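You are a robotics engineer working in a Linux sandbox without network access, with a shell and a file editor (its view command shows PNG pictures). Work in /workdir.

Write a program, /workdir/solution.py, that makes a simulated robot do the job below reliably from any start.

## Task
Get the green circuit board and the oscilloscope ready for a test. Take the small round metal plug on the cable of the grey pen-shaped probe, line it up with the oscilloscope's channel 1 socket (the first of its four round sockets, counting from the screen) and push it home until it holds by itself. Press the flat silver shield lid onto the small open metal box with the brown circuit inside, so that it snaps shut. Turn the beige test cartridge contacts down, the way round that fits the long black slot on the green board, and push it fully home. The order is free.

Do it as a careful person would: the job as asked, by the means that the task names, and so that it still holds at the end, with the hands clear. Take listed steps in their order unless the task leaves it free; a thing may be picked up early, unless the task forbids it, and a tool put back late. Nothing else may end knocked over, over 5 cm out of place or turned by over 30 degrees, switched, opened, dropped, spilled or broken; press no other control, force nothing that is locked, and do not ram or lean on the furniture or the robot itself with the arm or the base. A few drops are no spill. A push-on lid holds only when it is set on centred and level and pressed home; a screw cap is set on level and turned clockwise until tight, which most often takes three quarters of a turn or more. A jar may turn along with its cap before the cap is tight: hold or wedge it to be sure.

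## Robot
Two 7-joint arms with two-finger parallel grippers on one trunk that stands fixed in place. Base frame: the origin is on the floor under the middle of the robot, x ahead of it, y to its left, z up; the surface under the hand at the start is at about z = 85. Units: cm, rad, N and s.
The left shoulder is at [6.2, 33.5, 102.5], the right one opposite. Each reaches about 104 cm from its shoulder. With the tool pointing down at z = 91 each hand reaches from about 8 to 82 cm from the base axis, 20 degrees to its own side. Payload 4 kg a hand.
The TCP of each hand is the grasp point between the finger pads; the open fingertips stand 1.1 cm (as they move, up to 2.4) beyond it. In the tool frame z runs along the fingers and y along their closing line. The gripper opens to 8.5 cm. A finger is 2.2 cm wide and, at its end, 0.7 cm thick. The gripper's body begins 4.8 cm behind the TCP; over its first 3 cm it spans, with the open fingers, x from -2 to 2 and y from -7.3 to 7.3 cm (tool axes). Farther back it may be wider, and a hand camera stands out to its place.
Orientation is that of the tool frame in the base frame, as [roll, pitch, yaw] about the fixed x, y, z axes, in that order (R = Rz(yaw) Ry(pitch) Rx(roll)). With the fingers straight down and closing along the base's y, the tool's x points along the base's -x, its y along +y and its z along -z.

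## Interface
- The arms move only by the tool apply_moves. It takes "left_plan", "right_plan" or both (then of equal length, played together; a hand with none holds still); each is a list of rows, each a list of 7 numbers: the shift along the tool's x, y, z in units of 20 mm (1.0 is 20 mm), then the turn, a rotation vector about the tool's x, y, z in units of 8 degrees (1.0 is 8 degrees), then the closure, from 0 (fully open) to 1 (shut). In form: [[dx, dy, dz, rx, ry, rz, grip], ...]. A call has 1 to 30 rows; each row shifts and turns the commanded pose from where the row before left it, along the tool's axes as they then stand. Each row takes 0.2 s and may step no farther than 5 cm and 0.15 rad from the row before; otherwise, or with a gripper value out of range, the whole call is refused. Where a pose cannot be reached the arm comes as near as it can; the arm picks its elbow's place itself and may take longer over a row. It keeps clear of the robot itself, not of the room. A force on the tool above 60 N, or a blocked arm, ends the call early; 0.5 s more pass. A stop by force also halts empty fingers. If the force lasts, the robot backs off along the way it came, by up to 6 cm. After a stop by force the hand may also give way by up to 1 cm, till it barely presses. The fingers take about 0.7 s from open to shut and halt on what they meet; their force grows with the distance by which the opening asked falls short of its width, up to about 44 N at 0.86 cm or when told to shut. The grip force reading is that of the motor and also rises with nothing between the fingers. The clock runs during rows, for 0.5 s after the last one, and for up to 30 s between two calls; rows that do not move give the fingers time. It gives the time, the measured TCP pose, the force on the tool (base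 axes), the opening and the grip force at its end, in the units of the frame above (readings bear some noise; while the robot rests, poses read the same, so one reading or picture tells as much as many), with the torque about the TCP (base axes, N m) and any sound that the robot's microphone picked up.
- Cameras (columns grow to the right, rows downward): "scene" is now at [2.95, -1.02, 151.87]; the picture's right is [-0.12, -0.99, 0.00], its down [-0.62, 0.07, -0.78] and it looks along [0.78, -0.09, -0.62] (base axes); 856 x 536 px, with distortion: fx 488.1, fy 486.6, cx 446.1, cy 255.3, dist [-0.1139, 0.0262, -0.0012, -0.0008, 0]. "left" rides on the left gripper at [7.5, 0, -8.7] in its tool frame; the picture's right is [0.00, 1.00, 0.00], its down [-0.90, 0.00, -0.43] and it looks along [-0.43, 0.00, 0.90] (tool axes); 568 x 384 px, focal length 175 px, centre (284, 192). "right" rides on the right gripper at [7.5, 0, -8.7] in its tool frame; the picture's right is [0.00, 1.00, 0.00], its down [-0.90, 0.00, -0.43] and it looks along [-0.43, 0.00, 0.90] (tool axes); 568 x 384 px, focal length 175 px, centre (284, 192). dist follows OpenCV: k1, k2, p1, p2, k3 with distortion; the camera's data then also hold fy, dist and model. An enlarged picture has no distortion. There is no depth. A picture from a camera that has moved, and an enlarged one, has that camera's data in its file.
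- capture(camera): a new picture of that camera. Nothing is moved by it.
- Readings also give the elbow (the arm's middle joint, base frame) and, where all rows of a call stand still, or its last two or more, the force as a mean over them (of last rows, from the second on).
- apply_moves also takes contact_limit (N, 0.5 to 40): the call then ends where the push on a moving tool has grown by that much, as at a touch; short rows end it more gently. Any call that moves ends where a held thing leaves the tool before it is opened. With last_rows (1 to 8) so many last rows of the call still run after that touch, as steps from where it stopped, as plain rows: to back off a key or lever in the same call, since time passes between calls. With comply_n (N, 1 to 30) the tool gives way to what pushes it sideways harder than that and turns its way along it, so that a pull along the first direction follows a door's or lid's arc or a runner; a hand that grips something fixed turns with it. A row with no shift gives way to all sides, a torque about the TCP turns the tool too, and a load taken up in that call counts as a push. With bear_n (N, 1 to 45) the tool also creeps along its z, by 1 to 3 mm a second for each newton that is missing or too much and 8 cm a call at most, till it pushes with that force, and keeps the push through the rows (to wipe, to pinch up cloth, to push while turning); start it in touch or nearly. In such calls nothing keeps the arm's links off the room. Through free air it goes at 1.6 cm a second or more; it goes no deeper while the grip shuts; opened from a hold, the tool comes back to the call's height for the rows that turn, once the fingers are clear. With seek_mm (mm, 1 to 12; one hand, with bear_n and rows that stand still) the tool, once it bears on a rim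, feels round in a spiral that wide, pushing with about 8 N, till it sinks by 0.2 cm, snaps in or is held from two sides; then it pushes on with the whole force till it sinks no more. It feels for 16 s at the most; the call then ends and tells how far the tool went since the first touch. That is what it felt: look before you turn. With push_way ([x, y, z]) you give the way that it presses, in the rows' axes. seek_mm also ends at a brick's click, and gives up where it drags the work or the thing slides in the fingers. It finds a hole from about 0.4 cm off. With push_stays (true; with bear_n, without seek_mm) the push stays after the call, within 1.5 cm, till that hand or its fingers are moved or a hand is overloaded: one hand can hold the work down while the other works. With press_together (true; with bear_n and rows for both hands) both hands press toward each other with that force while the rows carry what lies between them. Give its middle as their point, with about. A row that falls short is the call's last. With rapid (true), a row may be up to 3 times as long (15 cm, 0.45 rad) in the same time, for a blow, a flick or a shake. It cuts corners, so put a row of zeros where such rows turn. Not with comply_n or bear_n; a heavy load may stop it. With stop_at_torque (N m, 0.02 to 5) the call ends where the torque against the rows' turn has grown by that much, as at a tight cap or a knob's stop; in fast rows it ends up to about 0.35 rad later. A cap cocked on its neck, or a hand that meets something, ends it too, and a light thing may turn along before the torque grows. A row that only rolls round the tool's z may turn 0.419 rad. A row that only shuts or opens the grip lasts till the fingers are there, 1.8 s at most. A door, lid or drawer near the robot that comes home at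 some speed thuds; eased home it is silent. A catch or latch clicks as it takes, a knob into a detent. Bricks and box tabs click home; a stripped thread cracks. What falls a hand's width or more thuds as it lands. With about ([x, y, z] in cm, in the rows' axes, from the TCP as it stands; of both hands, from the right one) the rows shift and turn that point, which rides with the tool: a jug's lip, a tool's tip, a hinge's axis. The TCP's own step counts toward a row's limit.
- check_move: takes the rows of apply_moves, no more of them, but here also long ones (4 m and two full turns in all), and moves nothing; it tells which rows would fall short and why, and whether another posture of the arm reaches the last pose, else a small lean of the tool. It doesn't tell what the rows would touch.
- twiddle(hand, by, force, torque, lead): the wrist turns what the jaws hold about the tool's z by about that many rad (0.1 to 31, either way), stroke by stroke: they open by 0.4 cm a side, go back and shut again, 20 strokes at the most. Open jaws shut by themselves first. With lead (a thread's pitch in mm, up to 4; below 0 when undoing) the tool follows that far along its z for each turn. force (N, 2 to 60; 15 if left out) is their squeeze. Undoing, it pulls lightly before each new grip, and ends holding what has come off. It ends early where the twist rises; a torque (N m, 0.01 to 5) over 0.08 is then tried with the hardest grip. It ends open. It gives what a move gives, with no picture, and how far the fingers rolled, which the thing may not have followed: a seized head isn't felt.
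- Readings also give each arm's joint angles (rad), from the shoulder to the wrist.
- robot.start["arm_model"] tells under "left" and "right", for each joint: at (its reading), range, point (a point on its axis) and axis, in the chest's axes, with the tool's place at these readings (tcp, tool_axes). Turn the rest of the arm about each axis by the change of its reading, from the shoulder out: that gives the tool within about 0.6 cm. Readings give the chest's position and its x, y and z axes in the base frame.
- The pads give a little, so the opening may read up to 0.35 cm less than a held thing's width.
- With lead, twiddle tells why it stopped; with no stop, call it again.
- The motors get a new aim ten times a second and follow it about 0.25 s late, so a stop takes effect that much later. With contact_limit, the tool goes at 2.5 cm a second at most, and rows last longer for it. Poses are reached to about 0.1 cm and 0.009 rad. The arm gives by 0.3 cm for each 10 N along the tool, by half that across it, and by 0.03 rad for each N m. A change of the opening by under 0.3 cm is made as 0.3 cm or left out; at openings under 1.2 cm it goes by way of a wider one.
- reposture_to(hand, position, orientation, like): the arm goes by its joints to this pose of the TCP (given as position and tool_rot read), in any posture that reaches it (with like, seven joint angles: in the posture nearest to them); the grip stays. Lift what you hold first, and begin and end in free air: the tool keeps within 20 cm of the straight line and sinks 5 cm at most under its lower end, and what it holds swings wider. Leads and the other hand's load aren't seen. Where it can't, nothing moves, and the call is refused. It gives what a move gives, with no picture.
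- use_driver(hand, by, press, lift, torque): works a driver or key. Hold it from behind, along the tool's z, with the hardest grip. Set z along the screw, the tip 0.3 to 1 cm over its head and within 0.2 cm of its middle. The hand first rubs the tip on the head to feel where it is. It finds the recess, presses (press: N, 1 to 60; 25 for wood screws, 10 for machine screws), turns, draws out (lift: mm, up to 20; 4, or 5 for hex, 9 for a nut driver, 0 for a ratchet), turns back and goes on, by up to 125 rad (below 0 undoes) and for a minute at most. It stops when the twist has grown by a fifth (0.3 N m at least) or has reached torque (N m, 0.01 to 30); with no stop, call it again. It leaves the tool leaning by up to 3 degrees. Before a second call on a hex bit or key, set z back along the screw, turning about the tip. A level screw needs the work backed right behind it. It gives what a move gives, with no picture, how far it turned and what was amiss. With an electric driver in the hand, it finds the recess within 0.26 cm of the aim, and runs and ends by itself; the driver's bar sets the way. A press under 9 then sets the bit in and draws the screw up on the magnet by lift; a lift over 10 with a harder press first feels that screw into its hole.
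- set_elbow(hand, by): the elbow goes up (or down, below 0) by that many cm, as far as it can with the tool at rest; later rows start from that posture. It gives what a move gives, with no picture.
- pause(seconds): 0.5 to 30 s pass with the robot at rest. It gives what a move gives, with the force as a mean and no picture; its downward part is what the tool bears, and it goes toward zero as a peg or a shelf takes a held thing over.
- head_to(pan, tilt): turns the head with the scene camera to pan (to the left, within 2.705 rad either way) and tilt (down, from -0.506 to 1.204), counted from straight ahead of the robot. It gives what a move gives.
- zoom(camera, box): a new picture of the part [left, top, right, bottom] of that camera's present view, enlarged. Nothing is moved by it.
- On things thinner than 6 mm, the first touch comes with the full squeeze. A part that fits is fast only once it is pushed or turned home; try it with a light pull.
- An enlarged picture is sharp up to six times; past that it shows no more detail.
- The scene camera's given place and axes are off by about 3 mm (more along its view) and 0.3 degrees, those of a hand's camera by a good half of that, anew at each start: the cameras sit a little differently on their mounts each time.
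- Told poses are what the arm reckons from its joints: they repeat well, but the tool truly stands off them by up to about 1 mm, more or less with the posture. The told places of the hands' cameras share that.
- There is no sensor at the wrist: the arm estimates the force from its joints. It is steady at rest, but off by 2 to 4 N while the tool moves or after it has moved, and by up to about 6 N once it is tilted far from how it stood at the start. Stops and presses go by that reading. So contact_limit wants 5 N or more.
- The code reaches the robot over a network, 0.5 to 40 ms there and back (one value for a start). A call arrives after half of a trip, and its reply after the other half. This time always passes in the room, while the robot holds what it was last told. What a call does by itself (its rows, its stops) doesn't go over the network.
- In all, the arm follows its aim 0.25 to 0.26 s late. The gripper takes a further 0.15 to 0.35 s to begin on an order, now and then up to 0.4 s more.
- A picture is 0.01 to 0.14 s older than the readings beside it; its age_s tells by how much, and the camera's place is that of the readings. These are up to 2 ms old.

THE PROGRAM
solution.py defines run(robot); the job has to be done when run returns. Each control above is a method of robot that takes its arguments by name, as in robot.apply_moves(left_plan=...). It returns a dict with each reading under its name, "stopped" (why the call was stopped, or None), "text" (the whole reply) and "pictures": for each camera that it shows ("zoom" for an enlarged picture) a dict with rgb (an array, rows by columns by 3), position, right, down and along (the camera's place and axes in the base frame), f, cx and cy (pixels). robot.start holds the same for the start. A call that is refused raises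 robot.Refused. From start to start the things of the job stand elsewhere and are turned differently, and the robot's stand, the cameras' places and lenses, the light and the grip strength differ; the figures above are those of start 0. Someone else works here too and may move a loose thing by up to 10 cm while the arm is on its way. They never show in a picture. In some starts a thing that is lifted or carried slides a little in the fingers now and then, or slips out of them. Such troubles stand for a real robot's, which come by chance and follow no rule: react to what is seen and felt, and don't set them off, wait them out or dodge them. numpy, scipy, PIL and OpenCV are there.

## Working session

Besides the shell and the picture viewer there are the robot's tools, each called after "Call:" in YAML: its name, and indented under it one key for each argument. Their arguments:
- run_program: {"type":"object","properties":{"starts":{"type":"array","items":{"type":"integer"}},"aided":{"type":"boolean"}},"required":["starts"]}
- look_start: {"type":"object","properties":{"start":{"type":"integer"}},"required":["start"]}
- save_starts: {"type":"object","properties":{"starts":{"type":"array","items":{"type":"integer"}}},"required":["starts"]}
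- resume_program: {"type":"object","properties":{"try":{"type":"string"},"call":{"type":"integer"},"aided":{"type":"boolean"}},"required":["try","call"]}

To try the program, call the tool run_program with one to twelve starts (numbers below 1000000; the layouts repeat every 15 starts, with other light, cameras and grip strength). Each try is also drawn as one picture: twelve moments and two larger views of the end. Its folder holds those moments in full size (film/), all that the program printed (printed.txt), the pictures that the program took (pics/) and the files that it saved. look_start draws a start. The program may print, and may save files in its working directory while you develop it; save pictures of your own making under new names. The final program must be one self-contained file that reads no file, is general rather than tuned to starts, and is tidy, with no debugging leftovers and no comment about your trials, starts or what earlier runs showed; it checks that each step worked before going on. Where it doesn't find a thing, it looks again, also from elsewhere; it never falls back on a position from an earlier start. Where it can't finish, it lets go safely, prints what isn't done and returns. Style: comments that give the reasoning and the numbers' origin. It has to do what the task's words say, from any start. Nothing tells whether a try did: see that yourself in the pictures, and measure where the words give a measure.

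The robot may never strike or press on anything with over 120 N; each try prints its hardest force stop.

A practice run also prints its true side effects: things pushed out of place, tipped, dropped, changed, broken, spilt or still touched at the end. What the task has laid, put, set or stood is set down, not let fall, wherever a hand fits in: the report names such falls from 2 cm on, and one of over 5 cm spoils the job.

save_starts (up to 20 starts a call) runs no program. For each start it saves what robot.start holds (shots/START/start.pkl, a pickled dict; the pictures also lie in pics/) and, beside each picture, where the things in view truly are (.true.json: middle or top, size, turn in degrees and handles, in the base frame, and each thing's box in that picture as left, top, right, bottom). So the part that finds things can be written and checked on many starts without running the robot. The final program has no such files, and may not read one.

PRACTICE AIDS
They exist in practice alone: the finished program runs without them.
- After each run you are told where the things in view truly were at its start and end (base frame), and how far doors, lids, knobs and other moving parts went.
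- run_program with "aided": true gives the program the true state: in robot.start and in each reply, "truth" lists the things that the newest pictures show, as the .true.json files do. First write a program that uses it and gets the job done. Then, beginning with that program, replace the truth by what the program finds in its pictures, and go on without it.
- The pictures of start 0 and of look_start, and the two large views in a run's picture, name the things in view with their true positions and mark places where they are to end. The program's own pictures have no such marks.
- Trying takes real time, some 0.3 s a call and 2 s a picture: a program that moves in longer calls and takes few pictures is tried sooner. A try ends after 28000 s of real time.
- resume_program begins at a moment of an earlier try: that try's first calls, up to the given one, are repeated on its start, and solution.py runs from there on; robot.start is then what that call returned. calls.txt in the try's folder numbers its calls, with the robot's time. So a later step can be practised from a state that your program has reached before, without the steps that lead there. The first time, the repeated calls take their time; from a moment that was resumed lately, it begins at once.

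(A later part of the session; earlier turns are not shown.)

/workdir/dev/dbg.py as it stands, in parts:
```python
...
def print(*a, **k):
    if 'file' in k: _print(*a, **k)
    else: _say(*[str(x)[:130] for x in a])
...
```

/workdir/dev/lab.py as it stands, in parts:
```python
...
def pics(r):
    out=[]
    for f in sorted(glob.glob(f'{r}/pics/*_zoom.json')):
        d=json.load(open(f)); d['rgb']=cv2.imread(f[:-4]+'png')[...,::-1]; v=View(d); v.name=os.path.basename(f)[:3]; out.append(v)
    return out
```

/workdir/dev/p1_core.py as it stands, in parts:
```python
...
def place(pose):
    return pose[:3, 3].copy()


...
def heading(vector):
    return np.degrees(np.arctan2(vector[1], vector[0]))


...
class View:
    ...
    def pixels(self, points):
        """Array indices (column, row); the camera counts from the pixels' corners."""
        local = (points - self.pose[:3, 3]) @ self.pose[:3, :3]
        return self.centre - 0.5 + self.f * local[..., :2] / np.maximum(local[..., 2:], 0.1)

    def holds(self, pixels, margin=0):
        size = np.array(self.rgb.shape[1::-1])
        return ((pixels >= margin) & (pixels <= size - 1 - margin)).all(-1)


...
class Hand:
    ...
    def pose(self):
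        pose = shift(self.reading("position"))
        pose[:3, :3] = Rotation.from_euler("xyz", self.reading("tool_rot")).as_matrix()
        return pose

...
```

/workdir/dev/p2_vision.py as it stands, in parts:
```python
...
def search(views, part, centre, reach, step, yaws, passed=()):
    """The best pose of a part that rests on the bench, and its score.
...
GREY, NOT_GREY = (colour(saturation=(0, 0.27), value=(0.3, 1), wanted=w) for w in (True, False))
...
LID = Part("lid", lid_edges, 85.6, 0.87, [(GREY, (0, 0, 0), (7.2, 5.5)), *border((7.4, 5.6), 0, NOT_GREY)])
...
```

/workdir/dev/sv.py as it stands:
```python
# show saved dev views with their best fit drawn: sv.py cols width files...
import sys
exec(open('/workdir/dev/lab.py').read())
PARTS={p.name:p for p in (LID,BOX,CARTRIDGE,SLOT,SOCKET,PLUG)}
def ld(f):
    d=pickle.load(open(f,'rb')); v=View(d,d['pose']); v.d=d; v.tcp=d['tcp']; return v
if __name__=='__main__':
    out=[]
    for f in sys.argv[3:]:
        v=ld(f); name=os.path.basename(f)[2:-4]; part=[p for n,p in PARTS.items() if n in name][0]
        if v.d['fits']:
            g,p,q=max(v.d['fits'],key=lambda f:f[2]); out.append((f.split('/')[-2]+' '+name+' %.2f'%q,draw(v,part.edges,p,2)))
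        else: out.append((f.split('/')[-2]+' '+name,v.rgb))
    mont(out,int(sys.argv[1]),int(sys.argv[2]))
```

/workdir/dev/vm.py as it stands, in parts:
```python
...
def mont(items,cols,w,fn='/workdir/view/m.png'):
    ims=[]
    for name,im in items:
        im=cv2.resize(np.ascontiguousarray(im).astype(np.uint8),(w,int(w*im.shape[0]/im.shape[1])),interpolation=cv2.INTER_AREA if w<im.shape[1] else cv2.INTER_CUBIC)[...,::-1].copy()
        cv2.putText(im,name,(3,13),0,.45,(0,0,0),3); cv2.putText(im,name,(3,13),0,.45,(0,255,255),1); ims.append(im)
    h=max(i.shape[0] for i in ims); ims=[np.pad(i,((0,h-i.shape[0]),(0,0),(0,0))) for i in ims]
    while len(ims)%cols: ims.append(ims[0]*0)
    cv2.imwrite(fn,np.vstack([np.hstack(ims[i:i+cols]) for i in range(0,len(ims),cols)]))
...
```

```bash
cd /workdir; cp solution.py dev/sol_022.py
cd runs; grep -h -E "SLID|SEEK|sought|left the tool" 022_start*/log.txt | wc -l; for s in 34 47 48 49 50 51 52 54 56 57 58 59; do echo "== $s"; grep -h -E "SLID|SEEK|sought|left the tool|None|lined up plug|DONE (plug|cart)" 022_start$s/log.txt | cut -c1-130 | head -12; done
```

```text
19
== 34
145.7 DONE cartridge call 107 by sight moved [ 0.02  0.01  0.04 -0.38  0.2  -1.06] match 0.95 at [77.3   1.59 90.77]
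== 47
141.9 DONE cartridge call 104 by sight moved [ 0.04 -0.01 -0.03  0.48 -0.11 -0.64] match 0.88 at [60.27 -0.19 90.65]
194.7 lined up plug call 138 [-0.32 -0.02 -0.04 -0.15  0.04  0.23] twist -23 strain 0.80 lean 43 q7 131
207.2 DONE plug call 150 by sight moved [-0.03  0.    0.13 -0.56 -3.94 -0.07] match 0.88 at [88.23  0.84 88.39]
== 48
146.8 DONE cartridge call 105 by sight moved [ 0.01 -0.08 -0.01  0.5  -0.1  -1.92] match 0.84 at [60.2   4.68 90.58]
199.2 lined up plug call 139 [-0.32  0.03  0.    0.01 -0.15  0.18] twist -27 strain 0.86 lean 47 q7 126
211.3 DONE plug call 151 by sight moved [-0.03 -0.    0.07  0.14 -0.47  0.06] match 0.91 at [88.05  5.84 88.26]
== 49
125.8 SLID right cartridge v20 [ 0.56 -0.02 -0.14] [-0.03  0.8  -0.4 ] match 0.80 4 open 1.41
139.5 SLID right cartridge v21 [-0.56  0.03  0.07] [-0.08  0.93  0.23] match 0.84 4 open 1.41
171.1 DONE cartridge call 129 by sight moved [-0.   -0.01  0.03 -0.44  0.01  0.32] match 0.89 at [77.26  1.55 90.53]
264.9 lined up plug call 195 [-0.23 -0.14 -0.01 -0.02  0.2  -0.16] twist -27 strain 0.80 lean 51 q7 120
279.1 DONE plug call 208 by sight moved [ 0.   -0.02 -0.08 -0.33 -4.4   0.22] match 0.91 at [88.13  5.87 88.13]
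== 50
 25.5 locate lid head None 0.00
 35.0 locate lid head None 0.00
 36.8 locate lid head None 0.00
162.6 DONE cartridge call 128 by sight moved [ 0.03 -0.02 -0.05  0.59 -0.03 -0.8 ] match 0.81 at [60.18 -0.23 90.48]
214.7 lined up plug call 162 [-0.3   0.02 -0.05  0.15  0.12  0.09] twist -24 strain 0.81 lean 43 q7 132
224.8 DONE plug call 173 by sight moved [ 0.01 -0.02  0.04 -0.07  0.45  0.22] match 0.97 at [87.89  0.81 88.08]
== 51
 80.8   call 62 STOP stopped in row 3 (left hand): the held thing left the tool; the commanded pose is now the  []
 80.8 #62 Trouble: stopped in row 3 (left hand): the held thing left the tool; the commanded pose is now the measured one.
113.3 SLID left cartridge v19 [-0.49  0.    0.26] [-0.04 -0.28 -0.01] match 0.93 4 open 7.19
134.3 SLID right cartridge v23 [-0.14 -0.01  0.46] [-0.15  0.19  0.  ] match 0.83 4 open 1.39
151.6 DONE cartridge call 115 by sight moved [ 0.04  0.   -0.02  0.35 -0.12 -0.54] match 0.89 at [60.21  4.76 90.59]
203.3 lined up plug call 149 [-0.28  0.01  0.03 -0.21  0.13  0.07] twist -26 strain 0.81 lean 50 q7 122
206.0 SEEK plug
213.8    sought d 0.46 [ 0.46 -0.01  0.17  0.75 -0.58  0.59]
222.2 DONE plug call 162 by sight moved [-0.02 -0.   -0.02 -0.66 -0.9  -0.11] match 0.85 at [87.94  5.81 88.26]
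== 52
 94.7 SLID left cartridge v15 [-0.13 -0.    0.24] [ 0.06  0.67 -0.08] match 0.89 4 open 7.21
136.7 DONE cartridge call 102 by sight moved [-0.08 -0.05 -0.01  0.44  0.07 -0.87] match 0.89 at [60.24  4.62 90.59]
188.8 lined up plug call 136 [-0.31  0.08  0.04  0.14 -0.28  0.27] twist -26 strain 0.84 lean 48 q7 125
199.8 DONE plug call 148 by sight moved [-0.01 -0.01  0.02 -0.66 -4.05 -0.22] match 0.88 at [88.04  5.77 88.24]
== 54
138.8 DONE cartridge call 105 by sight moved [ 0.04  0.01 -0.05  0.6   0.61 -0.64] match 0.86 at [60.27  4.79 90.6 ]
191.2 lined up plug call 139 [-0.34  0.    0.01 -0.02 -0.01  0.09] twist -27 strain 0.82 lean 50 q7 123
193.5 SEEK plug
212.0    sought d 0.55 [ 0.55  0.04  0.03 -0.17  0.02  0.08]
219.2 DONE plug call 151 by sight moved [-0.01  0.01  0.   -0.46 -3.97  0.14] match 0.85 at [87.87  5.85 88.16]
== 56
 51.5   call 37 STOP stopped in row 6 (left hand): the held thing left the tool; the commanded pose is now the  []
 51.5 #37 Trouble: stopped in row 6 (left hand): the held thing left the tool; the commanded pose is now the measured one.
 61.7 locate lid v9 None 0.00
 75.2 locate lid head None 0.00
 84.6 locate lid head None 0.00
 86.4 locate lid head None 0.00
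 95.6 locate lid head None 0.00
 97.4 locate lid head None 0.00
106.6 locate lid head None 0.00
108.4 locate lid head None 0.00
117.6 locate lid head None 0.00
193.5 DONE cartridge call 162 by sight moved [ 0.51  0.38 -0.19 -0.05 -2.84 -2.55] match 0.81 at [63.53  8.15 91.15]
== 57
 98.0 SLID left cartridge v15 [-0.48  0.    0.47] [-0.07  0.3  -0.02] match 0.91 4 open 7.2
122.7 SLID right cartridge v20 [-0.03 -0.02 -0.64] [ -0.13 -23.57  -0.12] match 0.71 71 open 1.4
139.9 SLID right cartridge v21 [0.06 0.05 0.62] [ 0.35 22.88  0.09] match 0.84 71 open 1.4
174.4 DONE cartridge call 126 by sight moved [ 0.03 -0.04 -0.02  0.07 -0.36 -0.76] match 0.88 at [60.26  4.8  90.64]
226.7 lined up plug call 160 [-0.3  -0.   -0.01 -0.22  0.25  0.16] twist -26 strain 0.85 lean 47 q7 126
229.0 SEEK plug
247.4    sought d 0.62 [ 0.62 -0.01  0.01 -0.05  1.7  -0.63]
254.0 DONE plug call 172 by sight moved [-0.03  0.01  0.08 -0.68 -4.31 -0.11] match 0.94 at [87.92  5.86 88.37]
== 58
143.0 DONE cartridge call 105 by sight moved [-0.   -0.01  0.01 -0.12  0.02 -0.5 ] match 0.94 at [72.43 -0.51 90.66]
196.7 lined up plug call 139 [-0.34 -0.05 -0.   -0.14  0.18 -0.03] twist -26 strain 0.87 lean 46 q7 128
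208.5 DONE plug call 151 by sight moved [-0.01  0.    0.05 -0.03  0.55  0.  ] match 0.94 at [87.99  5.87 88.33]
== 59
141.3 DONE cartridge call 105 by sight moved [-0.01  0.01 -0.05  0.73  0.32 -0.17] match 0.80 at [62.79  2.94 90.59]
193.2 lined up plug call 139 [-0.27 -0.04  0.03 -0.1  -0.09 -0.24] twist -27 strain 0.86 lean 47 q7 126
204.4 DONE plug call 151 by sight moved [-0.03  0.01  0.1  -0.93 -4.5  -0.08] match 0.94 at [88.09  5.76 88.33]
```

```bash
cd /workdir && head -22 runs/022_start56/log.txt | cut -c1-150; cat > dev/g6.py <<'E'
exec(open('/workdir/dev/sv.py').read().split("if __name__")[0])
out=[]
for f in sorted(glob.glob('/workdir/runs/022_start56/v_0[89]*')): out.append((f[-22:],ld(f).rgb))
V=pics('/workdir/runs/022_start56'); print([(v.name,v.pose[2,3].round()) for v in V][:24])
H=[v for v in V if v.pose[2,3]>140]
out.append(('56 head',H[6].rgb))
V=pics('/workdir/runs/022_start50'); H=[v for v in V if v.pose[2,3]>140][:6]
p,s=search(H,LID,(64,0),(32,75),.3,range(0,360,10)); print(place(p),s); p,s=search(H,LID,place(p),(.8,.8),.1,heading(p[:,0])+np.arange(-10,11,2)); print(place(p),s)
for v in H:
    c=v.pixels(np.array([72.5,32.4,85.6]))
    if v.holds(c,30):
        x,y=c.astype(int); out.append(('50 '+v.name,v.rgb[max(y-80,0):y+80,max(x-120,0):x+120])); out.append(('grey',np.dstack([255*GREY(v.hsv)]*3)[max(y-80,0):y+80,max(x-120,0):x+120])); print(v.hsv[y,x],v.hsv[y+45,x])
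mont(out,4,450)
E
python3 dev/g6.py
```

```text
  5.8 camera left [-0.31 -0.02  0.13] match 1.00
 13.9 camera right [-0.02  0.07  0.03] match 0.81
 25.4 locate lid head [72.3 42.9 90. ] 0.99
 31.8 locate lid v3 [72.5 42.5 90. ] 0.98
 31.8 measure lid v4 [72.49 42.48 85.59 90.08] match [1.   0.83]
 33.4 measure lid v5 [72.47 42.47 85.59 90.06] match [1.   0.83]
 38.7   call 28 STOP stopped in row 10 (left hand): the force on the tool changed by as much as was asked; the  []
 41.8 seize lid call 30 opening 7.36 grip 22.9 F [0.2 0.7 1.1] tcp z 86.81 in tool [0.01 0.   1.22]
 44.0 grip left lid v6 [ 0.01 -0.    0.  ] [ 0.07 -0.01 -0.15] match 1.00 4 open 7.36
 44.0 locate box head [  52.2   29.8 -168. ] 0.81
 49.5 locate box v7 [  52.3   29.5 -166. ] 0.90
 49.5 measure box v8 [  52.32   29.44   87.37 -166.26] match [0.9]
 51.5   call 37 STOP stopped in row 6 (left hand): the held thing left the tool; the commanded pose is now the  []
 51.5 #37 Trouble: stopped in row 6 (left hand): the held thing left the tool; the commanded pose is now the measured one.
 61.7 locate lid v9 None 0.00
 75.2 locate lid head None 0.00
 84.6 locate lid head None 0.00
 84.6 #69 Trouble: the lid is nowhere to be seen.
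 86.4 locate lid head None 0.00
 95.6 locate lid head None 0.00
 95.6 #82 Trouble: the lid is nowhere to be seen.
 97.4 locate lid head None 0.00
[('003', np.float64(123.0)), ('007', np.float64(123.0)), ('011', np.float64(152.0)), ('014', np.float64(152.0)), ('016', np.float64(152.0)), ('018', np.float64(150.0)), ('020', np.float64(150.0)), ('023', np.float64(150.0)), ('027', np.float64(103.0)), ('028', np.float64(103.0)), ('030', np.float64(99.0)), ('040', np.float64(99.0)), ('043', np.float64(100.0)), ('044', np.float64(100.0)), ('053', np.float64(104.0)), ('058', np.float64(152.0)), ('060', np.float64(152.0)), ('062', np.float64(152.0)), ('065', np.float64(150.0)), ('067', np.float64(150.0)), ('069', np.float64(150.0)), ('072', np.float64(152.0)), ('074', np.float64(152.0)), ('076', np.float64(152.0))]
[73.3 32.7 85.6] 0.82433045
[73.3 32.7 85.6] 0.8620956
[8.663 0.029 0.421] [29.251  0.904  0.37 ]
[3.586 0.028 0.424] [29.972  0.935  0.432]
```

View /workdir/view/m.png

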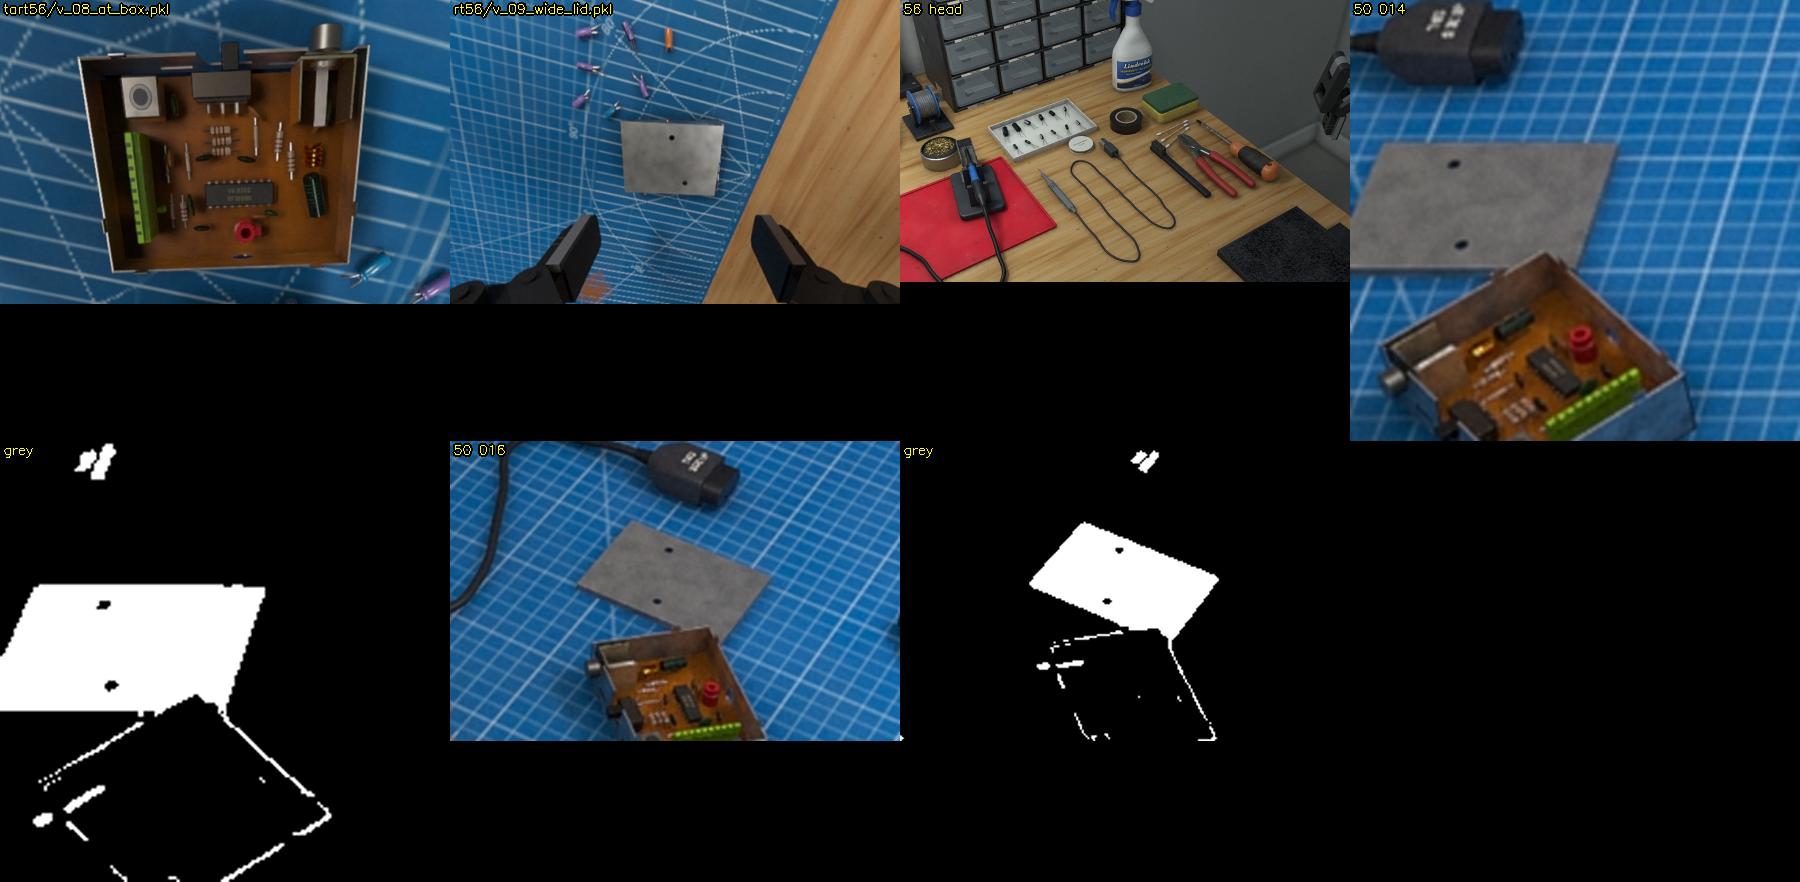

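```bash
cd /workdir/runs
python3 /workdir/dev/sv.py 3 600 022_start49/v_20* 022_start49/v_21* 022_start57/v_20* 022_start57/v_21* 022_start56/v_*done_cart* 022_start57/v_17*
```

```text
(no output)
```

View /workdir/view/m.png

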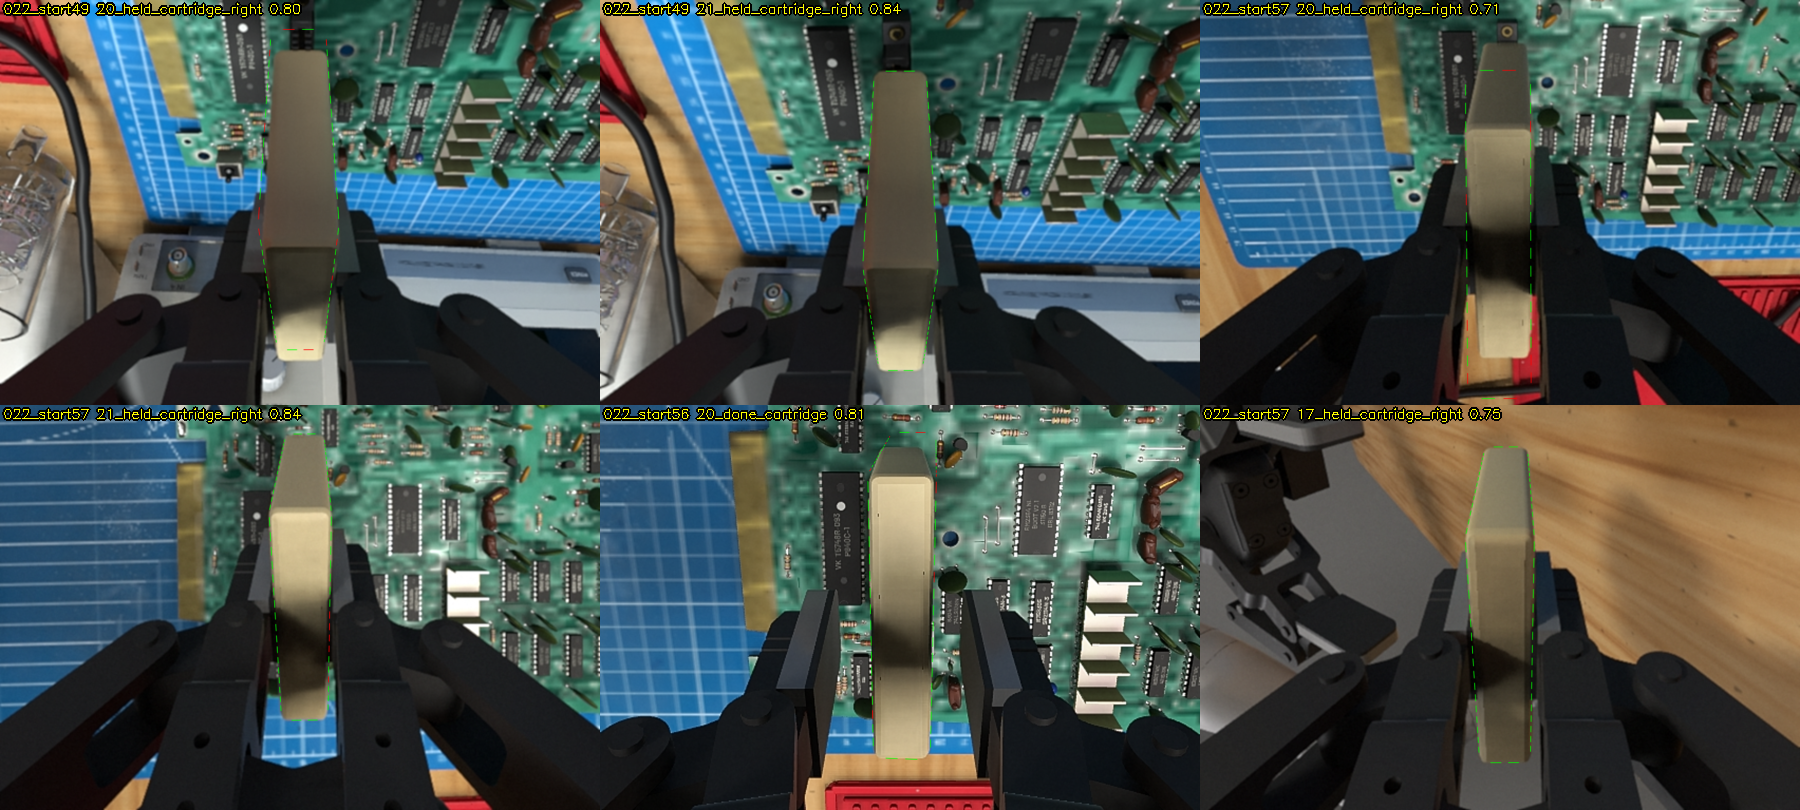

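```bash
cd /workdir && wc -l dev/*.py && cat dev/p1_core.py
```

```text
   174 dev/base.py
    43 dev/c1.py
    59 dev/cal.py
    99 dev/dbg.py
    19 dev/e1.py
    25 dev/e10.py
    23 dev/e11.py
    18 dev/e12.py
    21 dev/e13.py
    37 dev/e2.py
    37 dev/e3.py
    35 dev/e4.py
    37 dev/e5.py
    20 dev/e6.py
    19 dev/e7.py
    12 dev/e8.py
    16 dev/e9.py
    15 dev/f1.py
    30 dev/f10.py
     4 dev/f11.py
    19 dev/f2.py
    31 dev/f3.py
    22 dev/f4.py
    16 dev/f5.py
    19 dev/f6.py
    15 dev/f7.py
    14 dev/f8.py
    11 dev/f9.py
     9 dev/g1.py
    19 dev/g2.py
    10 dev/g3.py
    26 dev/g4.py
     8 dev/g5.py
    13 dev/g6.py
    28 dev/k1.py
    64 dev/lab.py
    29 dev/m0.py
    61 dev/m1.py
    13 dev/mont.py
   269 dev/p1_core.py
   305 dev/p2_vision.py
   475 dev/p3_job.py
   408 dev/p3_job_v1.py
   414 dev/p3_job_v2.py
   472 dev/p3_job_v3.py
  1148 dev/sol_022.py
    14 dev/sv.py
     8 dev/t.py
    11 dev/vm.py
    35 dev/x1.py
  4729 total
import contextlib
import itertools
import re

import cv2
import numpy as np
from scipy.ndimage import gaussian_filter1d, map_coordinates
from scipy.optimize import least_squares
from scipy.spatial.transform import Rotation

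# ---------------------------------------------------------------------------
# Geometry. A pose is a 4 x 4 matrix; lengths are in cm, angles in degrees.
# ---------------------------------------------------------------------------

X, Y, Z = np.eye(3)
TABLE = 85.0   # the bench top, from the robot's description
MAT = 85.2     # the top of the cutting mat that lies on it
inv = np.linalg.inv
norm = np.linalg.norm


def shift(*by):
    pose = np.eye(4)
    pose[:3, 3] = np.hstack(by)
    return pose


def turn(vector):
    pose = np.eye(4)
    pose[:3, :3] = cv2.Rodrigues(np.radians(np.asarray(vector, float)))[0]
    return pose


def axes(x, z):
    pose = np.eye(4)
    pose[:3, :3] = np.c_[x, np.cross(z, x), z]
    return pose


def place(pose):
    return pose[:3, 3].copy()


def carried(pose, points):
    return np.asarray(points, float) @ pose[:3, :3].T + pose[:3, 3]


def turn_between(a, b):
    """The rotation vector from pose a to pose b, in the axes of a."""
    return np.degrees(Rotation.from_matrix(a[:3, :3].T @ b[:3, :3]).as_rotvec())


def heading(vector):
    return np.degrees(np.arctan2(vector[1], vector[0]))


def wrapped(angle):
    return (angle + 180) % 360 - 180


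def tool(yaw=0.0, tilt=0.0):
    """Fingers down, the camera on the side `yaw`, then leaning toward that side."""
    return turn(yaw * Z) @ axes(X, -Z) @ turn(tilt * Y)


# ---------------------------------------------------------------------------
# Pictures
# ---------------------------------------------------------------------------

class View:
    """An undistorted picture with the pose of its camera (right, down, along)."""

    def __init__(self, picture, pose=None):
        if pose is None:
            pose = shift(picture["position"])
            pose[:3, :3] = np.c_[picture["right"], picture["down"], picture["along"]]
        self.pose = pose
        self.rgb = np.asarray(picture["rgb"], np.float32)
        self.hsv = cv2.cvtColor(cv2.GaussianBlur(self.rgb, (0, 0), 0.7) / 255, cv2.COLOR_RGB2HSV).clip(0, (360, 1, 1))
        self.f = picture["f"]
        self.centre = np.array([picture["cx"], picture["cy"]], float)

    def depth(self, points):
        return (points - self.pose[:3, 3]) @ self.pose[:3, 2]

    def pixels(self, points):
        """Array indices (column, row); the camera counts from the pixels' corners."""
        local = (points - self.pose[:3, 3]) @ self.pose[:3, :3]
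        return self.centre - 0.5 + self.f * local[..., :2] / np.maximum(local[..., 2:], 0.1)

    def holds(self, pixels, margin=0):
        size = np.array(self.rgb.shape[1::-1])
        return ((pixels >= margin) & (pixels <= size - 1 - margin)).all(-1)


# ---------------------------------------------------------------------------
# The robot
# ---------------------------------------------------------------------------

OPEN = 8.53                          # the opening that the open gripper reads
HAND_PICTURE = np.array([568, 384])  # the hand cameras, from the description
HAND_FOCAL = 175.0
HAND_CAMERA = shift(7.5, 0, -8.7) @ turn(-25.51 * Y) @ axes(Y, Z)
WRIST = 30.95                        # from the TCP back to the wrist's joint (arm model)
ARM = 73.4                           # from the shoulder to that joint, stretched


class Trouble(Exception):
    """A step did not go as it should."""


def fingertips(opening):
    """How far the tips stand beyond the TCP: they swing on 5.7 cm links."""
    return 1.15 + 5.26 * (np.sqrt(1 - (0.659 - (OPEN - opening) / 11.43) ** 2) - 0.752)


class Hand:
    """One arm. Rows count from the commanded pose, which `aim` keeps track of."""

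    def __init__(self, rig, name, side):
        self.rig, self.name, self.side = rig, name, side
        self.shoulder = np.array([6.2, 33.5 * side, 102.5])
        self.camera = HAND_CAMERA
        self.aim = self.pose
        self.closure = 0.0
        self.load = None   # the part that it holds,
        self.grip = None   # that part's pose in the tool's frame,
        self.width = None  # its width between the pads
        self.taken = None  # and the tool's pose when it took it

    def reading(self, what):
        return self.rig.readings[f"{self.name}_{what}"]

    @property
    def pose(self):
        pose = shift(self.reading("position"))
        pose[:3, :3] = Rotation.from_euler("xyz", self.reading("tool_rot")).as_matrix()
        return pose

    @property
    def force(self):
        return np.array(self.reading("wrist_force"))

    def swing_and_yaw(self, pose):
        """Split an orientation into a lean from straight down and a yaw.

        The last joint is mid-range when the camera faces away from the shoulder
        and ends short of half a turn either way, so the yaw counts from there.
        """
        axis = np.cross(-Z, pose[:3, 2])
        swing = axis / max(norm(axis), 1e-9) * np.degrees(np.arctan2(norm(axis), -pose[2, 2]))
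        outward = heading(place(pose) - self.shoulder)
        twist = wrapped(heading((turn(-swing) @ pose)[:3, 0]) - outward)
        return swing, outward + twist, twist

    def stretch(self, pose):
        return norm(carried(pose, -WRIST * Z) - self.shoulder)

    def strain(self, pose):
        """Under 1 where the arm has the pose well in reach, and less in the middle."""
        return max(abs(self.stretch(pose) - 50) / (ARM - 0.5 - 50), abs(self.swing_and_yaw(pose)[2]) / 175)

    def first_in_reach(self, choices, pose_for=np.asarray):
        """The first choice whose pose leaves the arm some room, else the least strained."""
        return min(choices, key=lambda choice: max(self.strain(pose_for(choice)), 0.93))

    def rows_to(self, goal, step):
        """Rows along a straight line that never wind the wrist past its end."""
        start, end = (np.hstack([*self.swing_and_yaw(pose)[:2], place(pose)])
                      for pose in (self.aim, goal))

        def path(count):
            mixes = np.linspace(start, end, count + 1)
            return [shift(mix[4:]) @ turn(mix[:3]) @ tool(mix[3]) for mix in mixes]

        trial = path(10)
        angle = 10 * max(norm(turn_between(a, b)) for a, b in zip(trial, trial[1:]))
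        # 7.5 degrees a row keeps under the limit of 0.15 rad.
        poses = path(int(max(norm(end[4:] - start[4:]) / step, angle / 7.5)) + 1)
        return [[*place(inv(a) @ b) / 2, *turn_between(a, b) / 8, self.closure]
                for a, b in zip(poses, poses[1:])]

    def play(self, rows, **options):
        """Run the rows; tell why they were stopped, or None."""
        for first in range(0, len(rows), 30):
            plan = {f"{self.name}_plan": np.array(rows[first:first + 30], float).tolist()}
            stopped = self.rig.call("apply_moves", **plan, **options)["stopped"]
            if stopped:
                self.aim = self.pose
                return stopped
        return None

    def rest(self, count=1):
        return [[0, 0, 0, 0, 0, 0, self.closure]] * count

    def push_to(self, goal, step=0.2, **options):
        """Command a pose that the tool may not get to, as when it presses."""
        rows = self.rows_to(goal, step) + self.rest()
        self.aim = goal
        return self.play(rows, **options)

    def move(self, goal, step=4.0, **options):
        """Move through free air.

        What is left between the aim and the tool is partly the joints' friction
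        (under 1 mm) and partly an error in the tracked aim, so the aim takes over
        most of it, and all of a gap that friction cannot explain.
        """
        stopped = self.push_to(goal, step, **options)
        gap, twist = place(inv(self.aim) @ self.pose), turn_between(self.aim, self.pose)
        share = 0.6 if norm(gap) < 0.25 else 1.0
        self.aim = self.aim @ shift(share * gap) @ turn(share * twist)
        return stopped

    def open_to(self, opening):
        self.closure = float(np.clip(1 - opening / OPEN, 0, 1))
        self.play(self.rest())

    def look(self, points, margin):
        """An enlarged picture that holds some points, with `margin` cm round them."""
        pose = self.pose @ self.camera
        local = carried(inv(pose), points)
        scale = HAND_FOCAL / np.maximum(local[:, 2:], 1)
        low, high = ((local[:, :2] - margin) * scale).min(0), ((local[:, :2] + margin) * scale).max(0)
        half = HAND_PICTURE / 2 * np.clip(max((high - low) / HAND_PICTURE), 1 / 6, 1)
        centre = np.clip((HAND_PICTURE + low + high) / 2, half, HAND_PICTURE - half)
        return View(self.rig.zoom(self.name, centre, half), pose)

    def look_at(self, outline, pose, margin):
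        """An enlarged picture of the edges that show on a part."""
        pieces = np.array(outline(place(inv(pose) @ self.pose @ self.camera)), float)
        return self.look(carried(pose, pieces[:, :3]), margin)


class Rig:
    """The robot with its latest readings."""

    def __init__(self, robot):
        self.robot = robot
        self.readings = robot.start
        self.snapped = False   # a catch snaps as it takes, and pops as it lets go
        head = robot.start["pictures"]["scene"]
        self.head_place = np.array(head["position"])
        self.head_centre = np.array([head["cx"], head["cy"]])
        self.head_half = np.array(head["rgb"].shape[1::-1]) / 2
        self.head_focal = head["f"]
        self.left, self.right = Hand(self, "left", 1), Hand(self, "right", -1)

    def call(self, control, **arguments):
        try:
            self.readings = getattr(self.robot, control)(**arguments)
        except self.robot.Refused as refusal:
            raise Trouble(f"a call was refused: {refusal}") from refusal
        for sounds in re.findall(r"heard:(.*)", self.readings["text"]):
            for sound in re.findall(r"snap|click|pop", sounds):
                self.snapped = sound != "pop"
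        return self.readings

    def zoom(self, camera, centre, half):
        box = [int(round(value)) for value in (*(centre - half), *(centre + half))]
        return self.robot.zoom(camera=camera, box=box)["pictures"]["zoom"]

    def look(self, point, span):
        """Turn the head to a point; an enlarged picture about `span` cm high."""
        way = point - self.head_place
        self.call("head_to", pan=float(np.arctan2(way[1], way[0])),
                  tilt=float(min(np.arctan2(-way[2], norm(way[:2])), 1.2)))
        half = self.head_half * np.clip(self.head_focal * span / 2 / norm(way) / self.head_half[1], 1 / 6, 0.85)
        return View(self.zoom("scene", self.head_centre, half))
```

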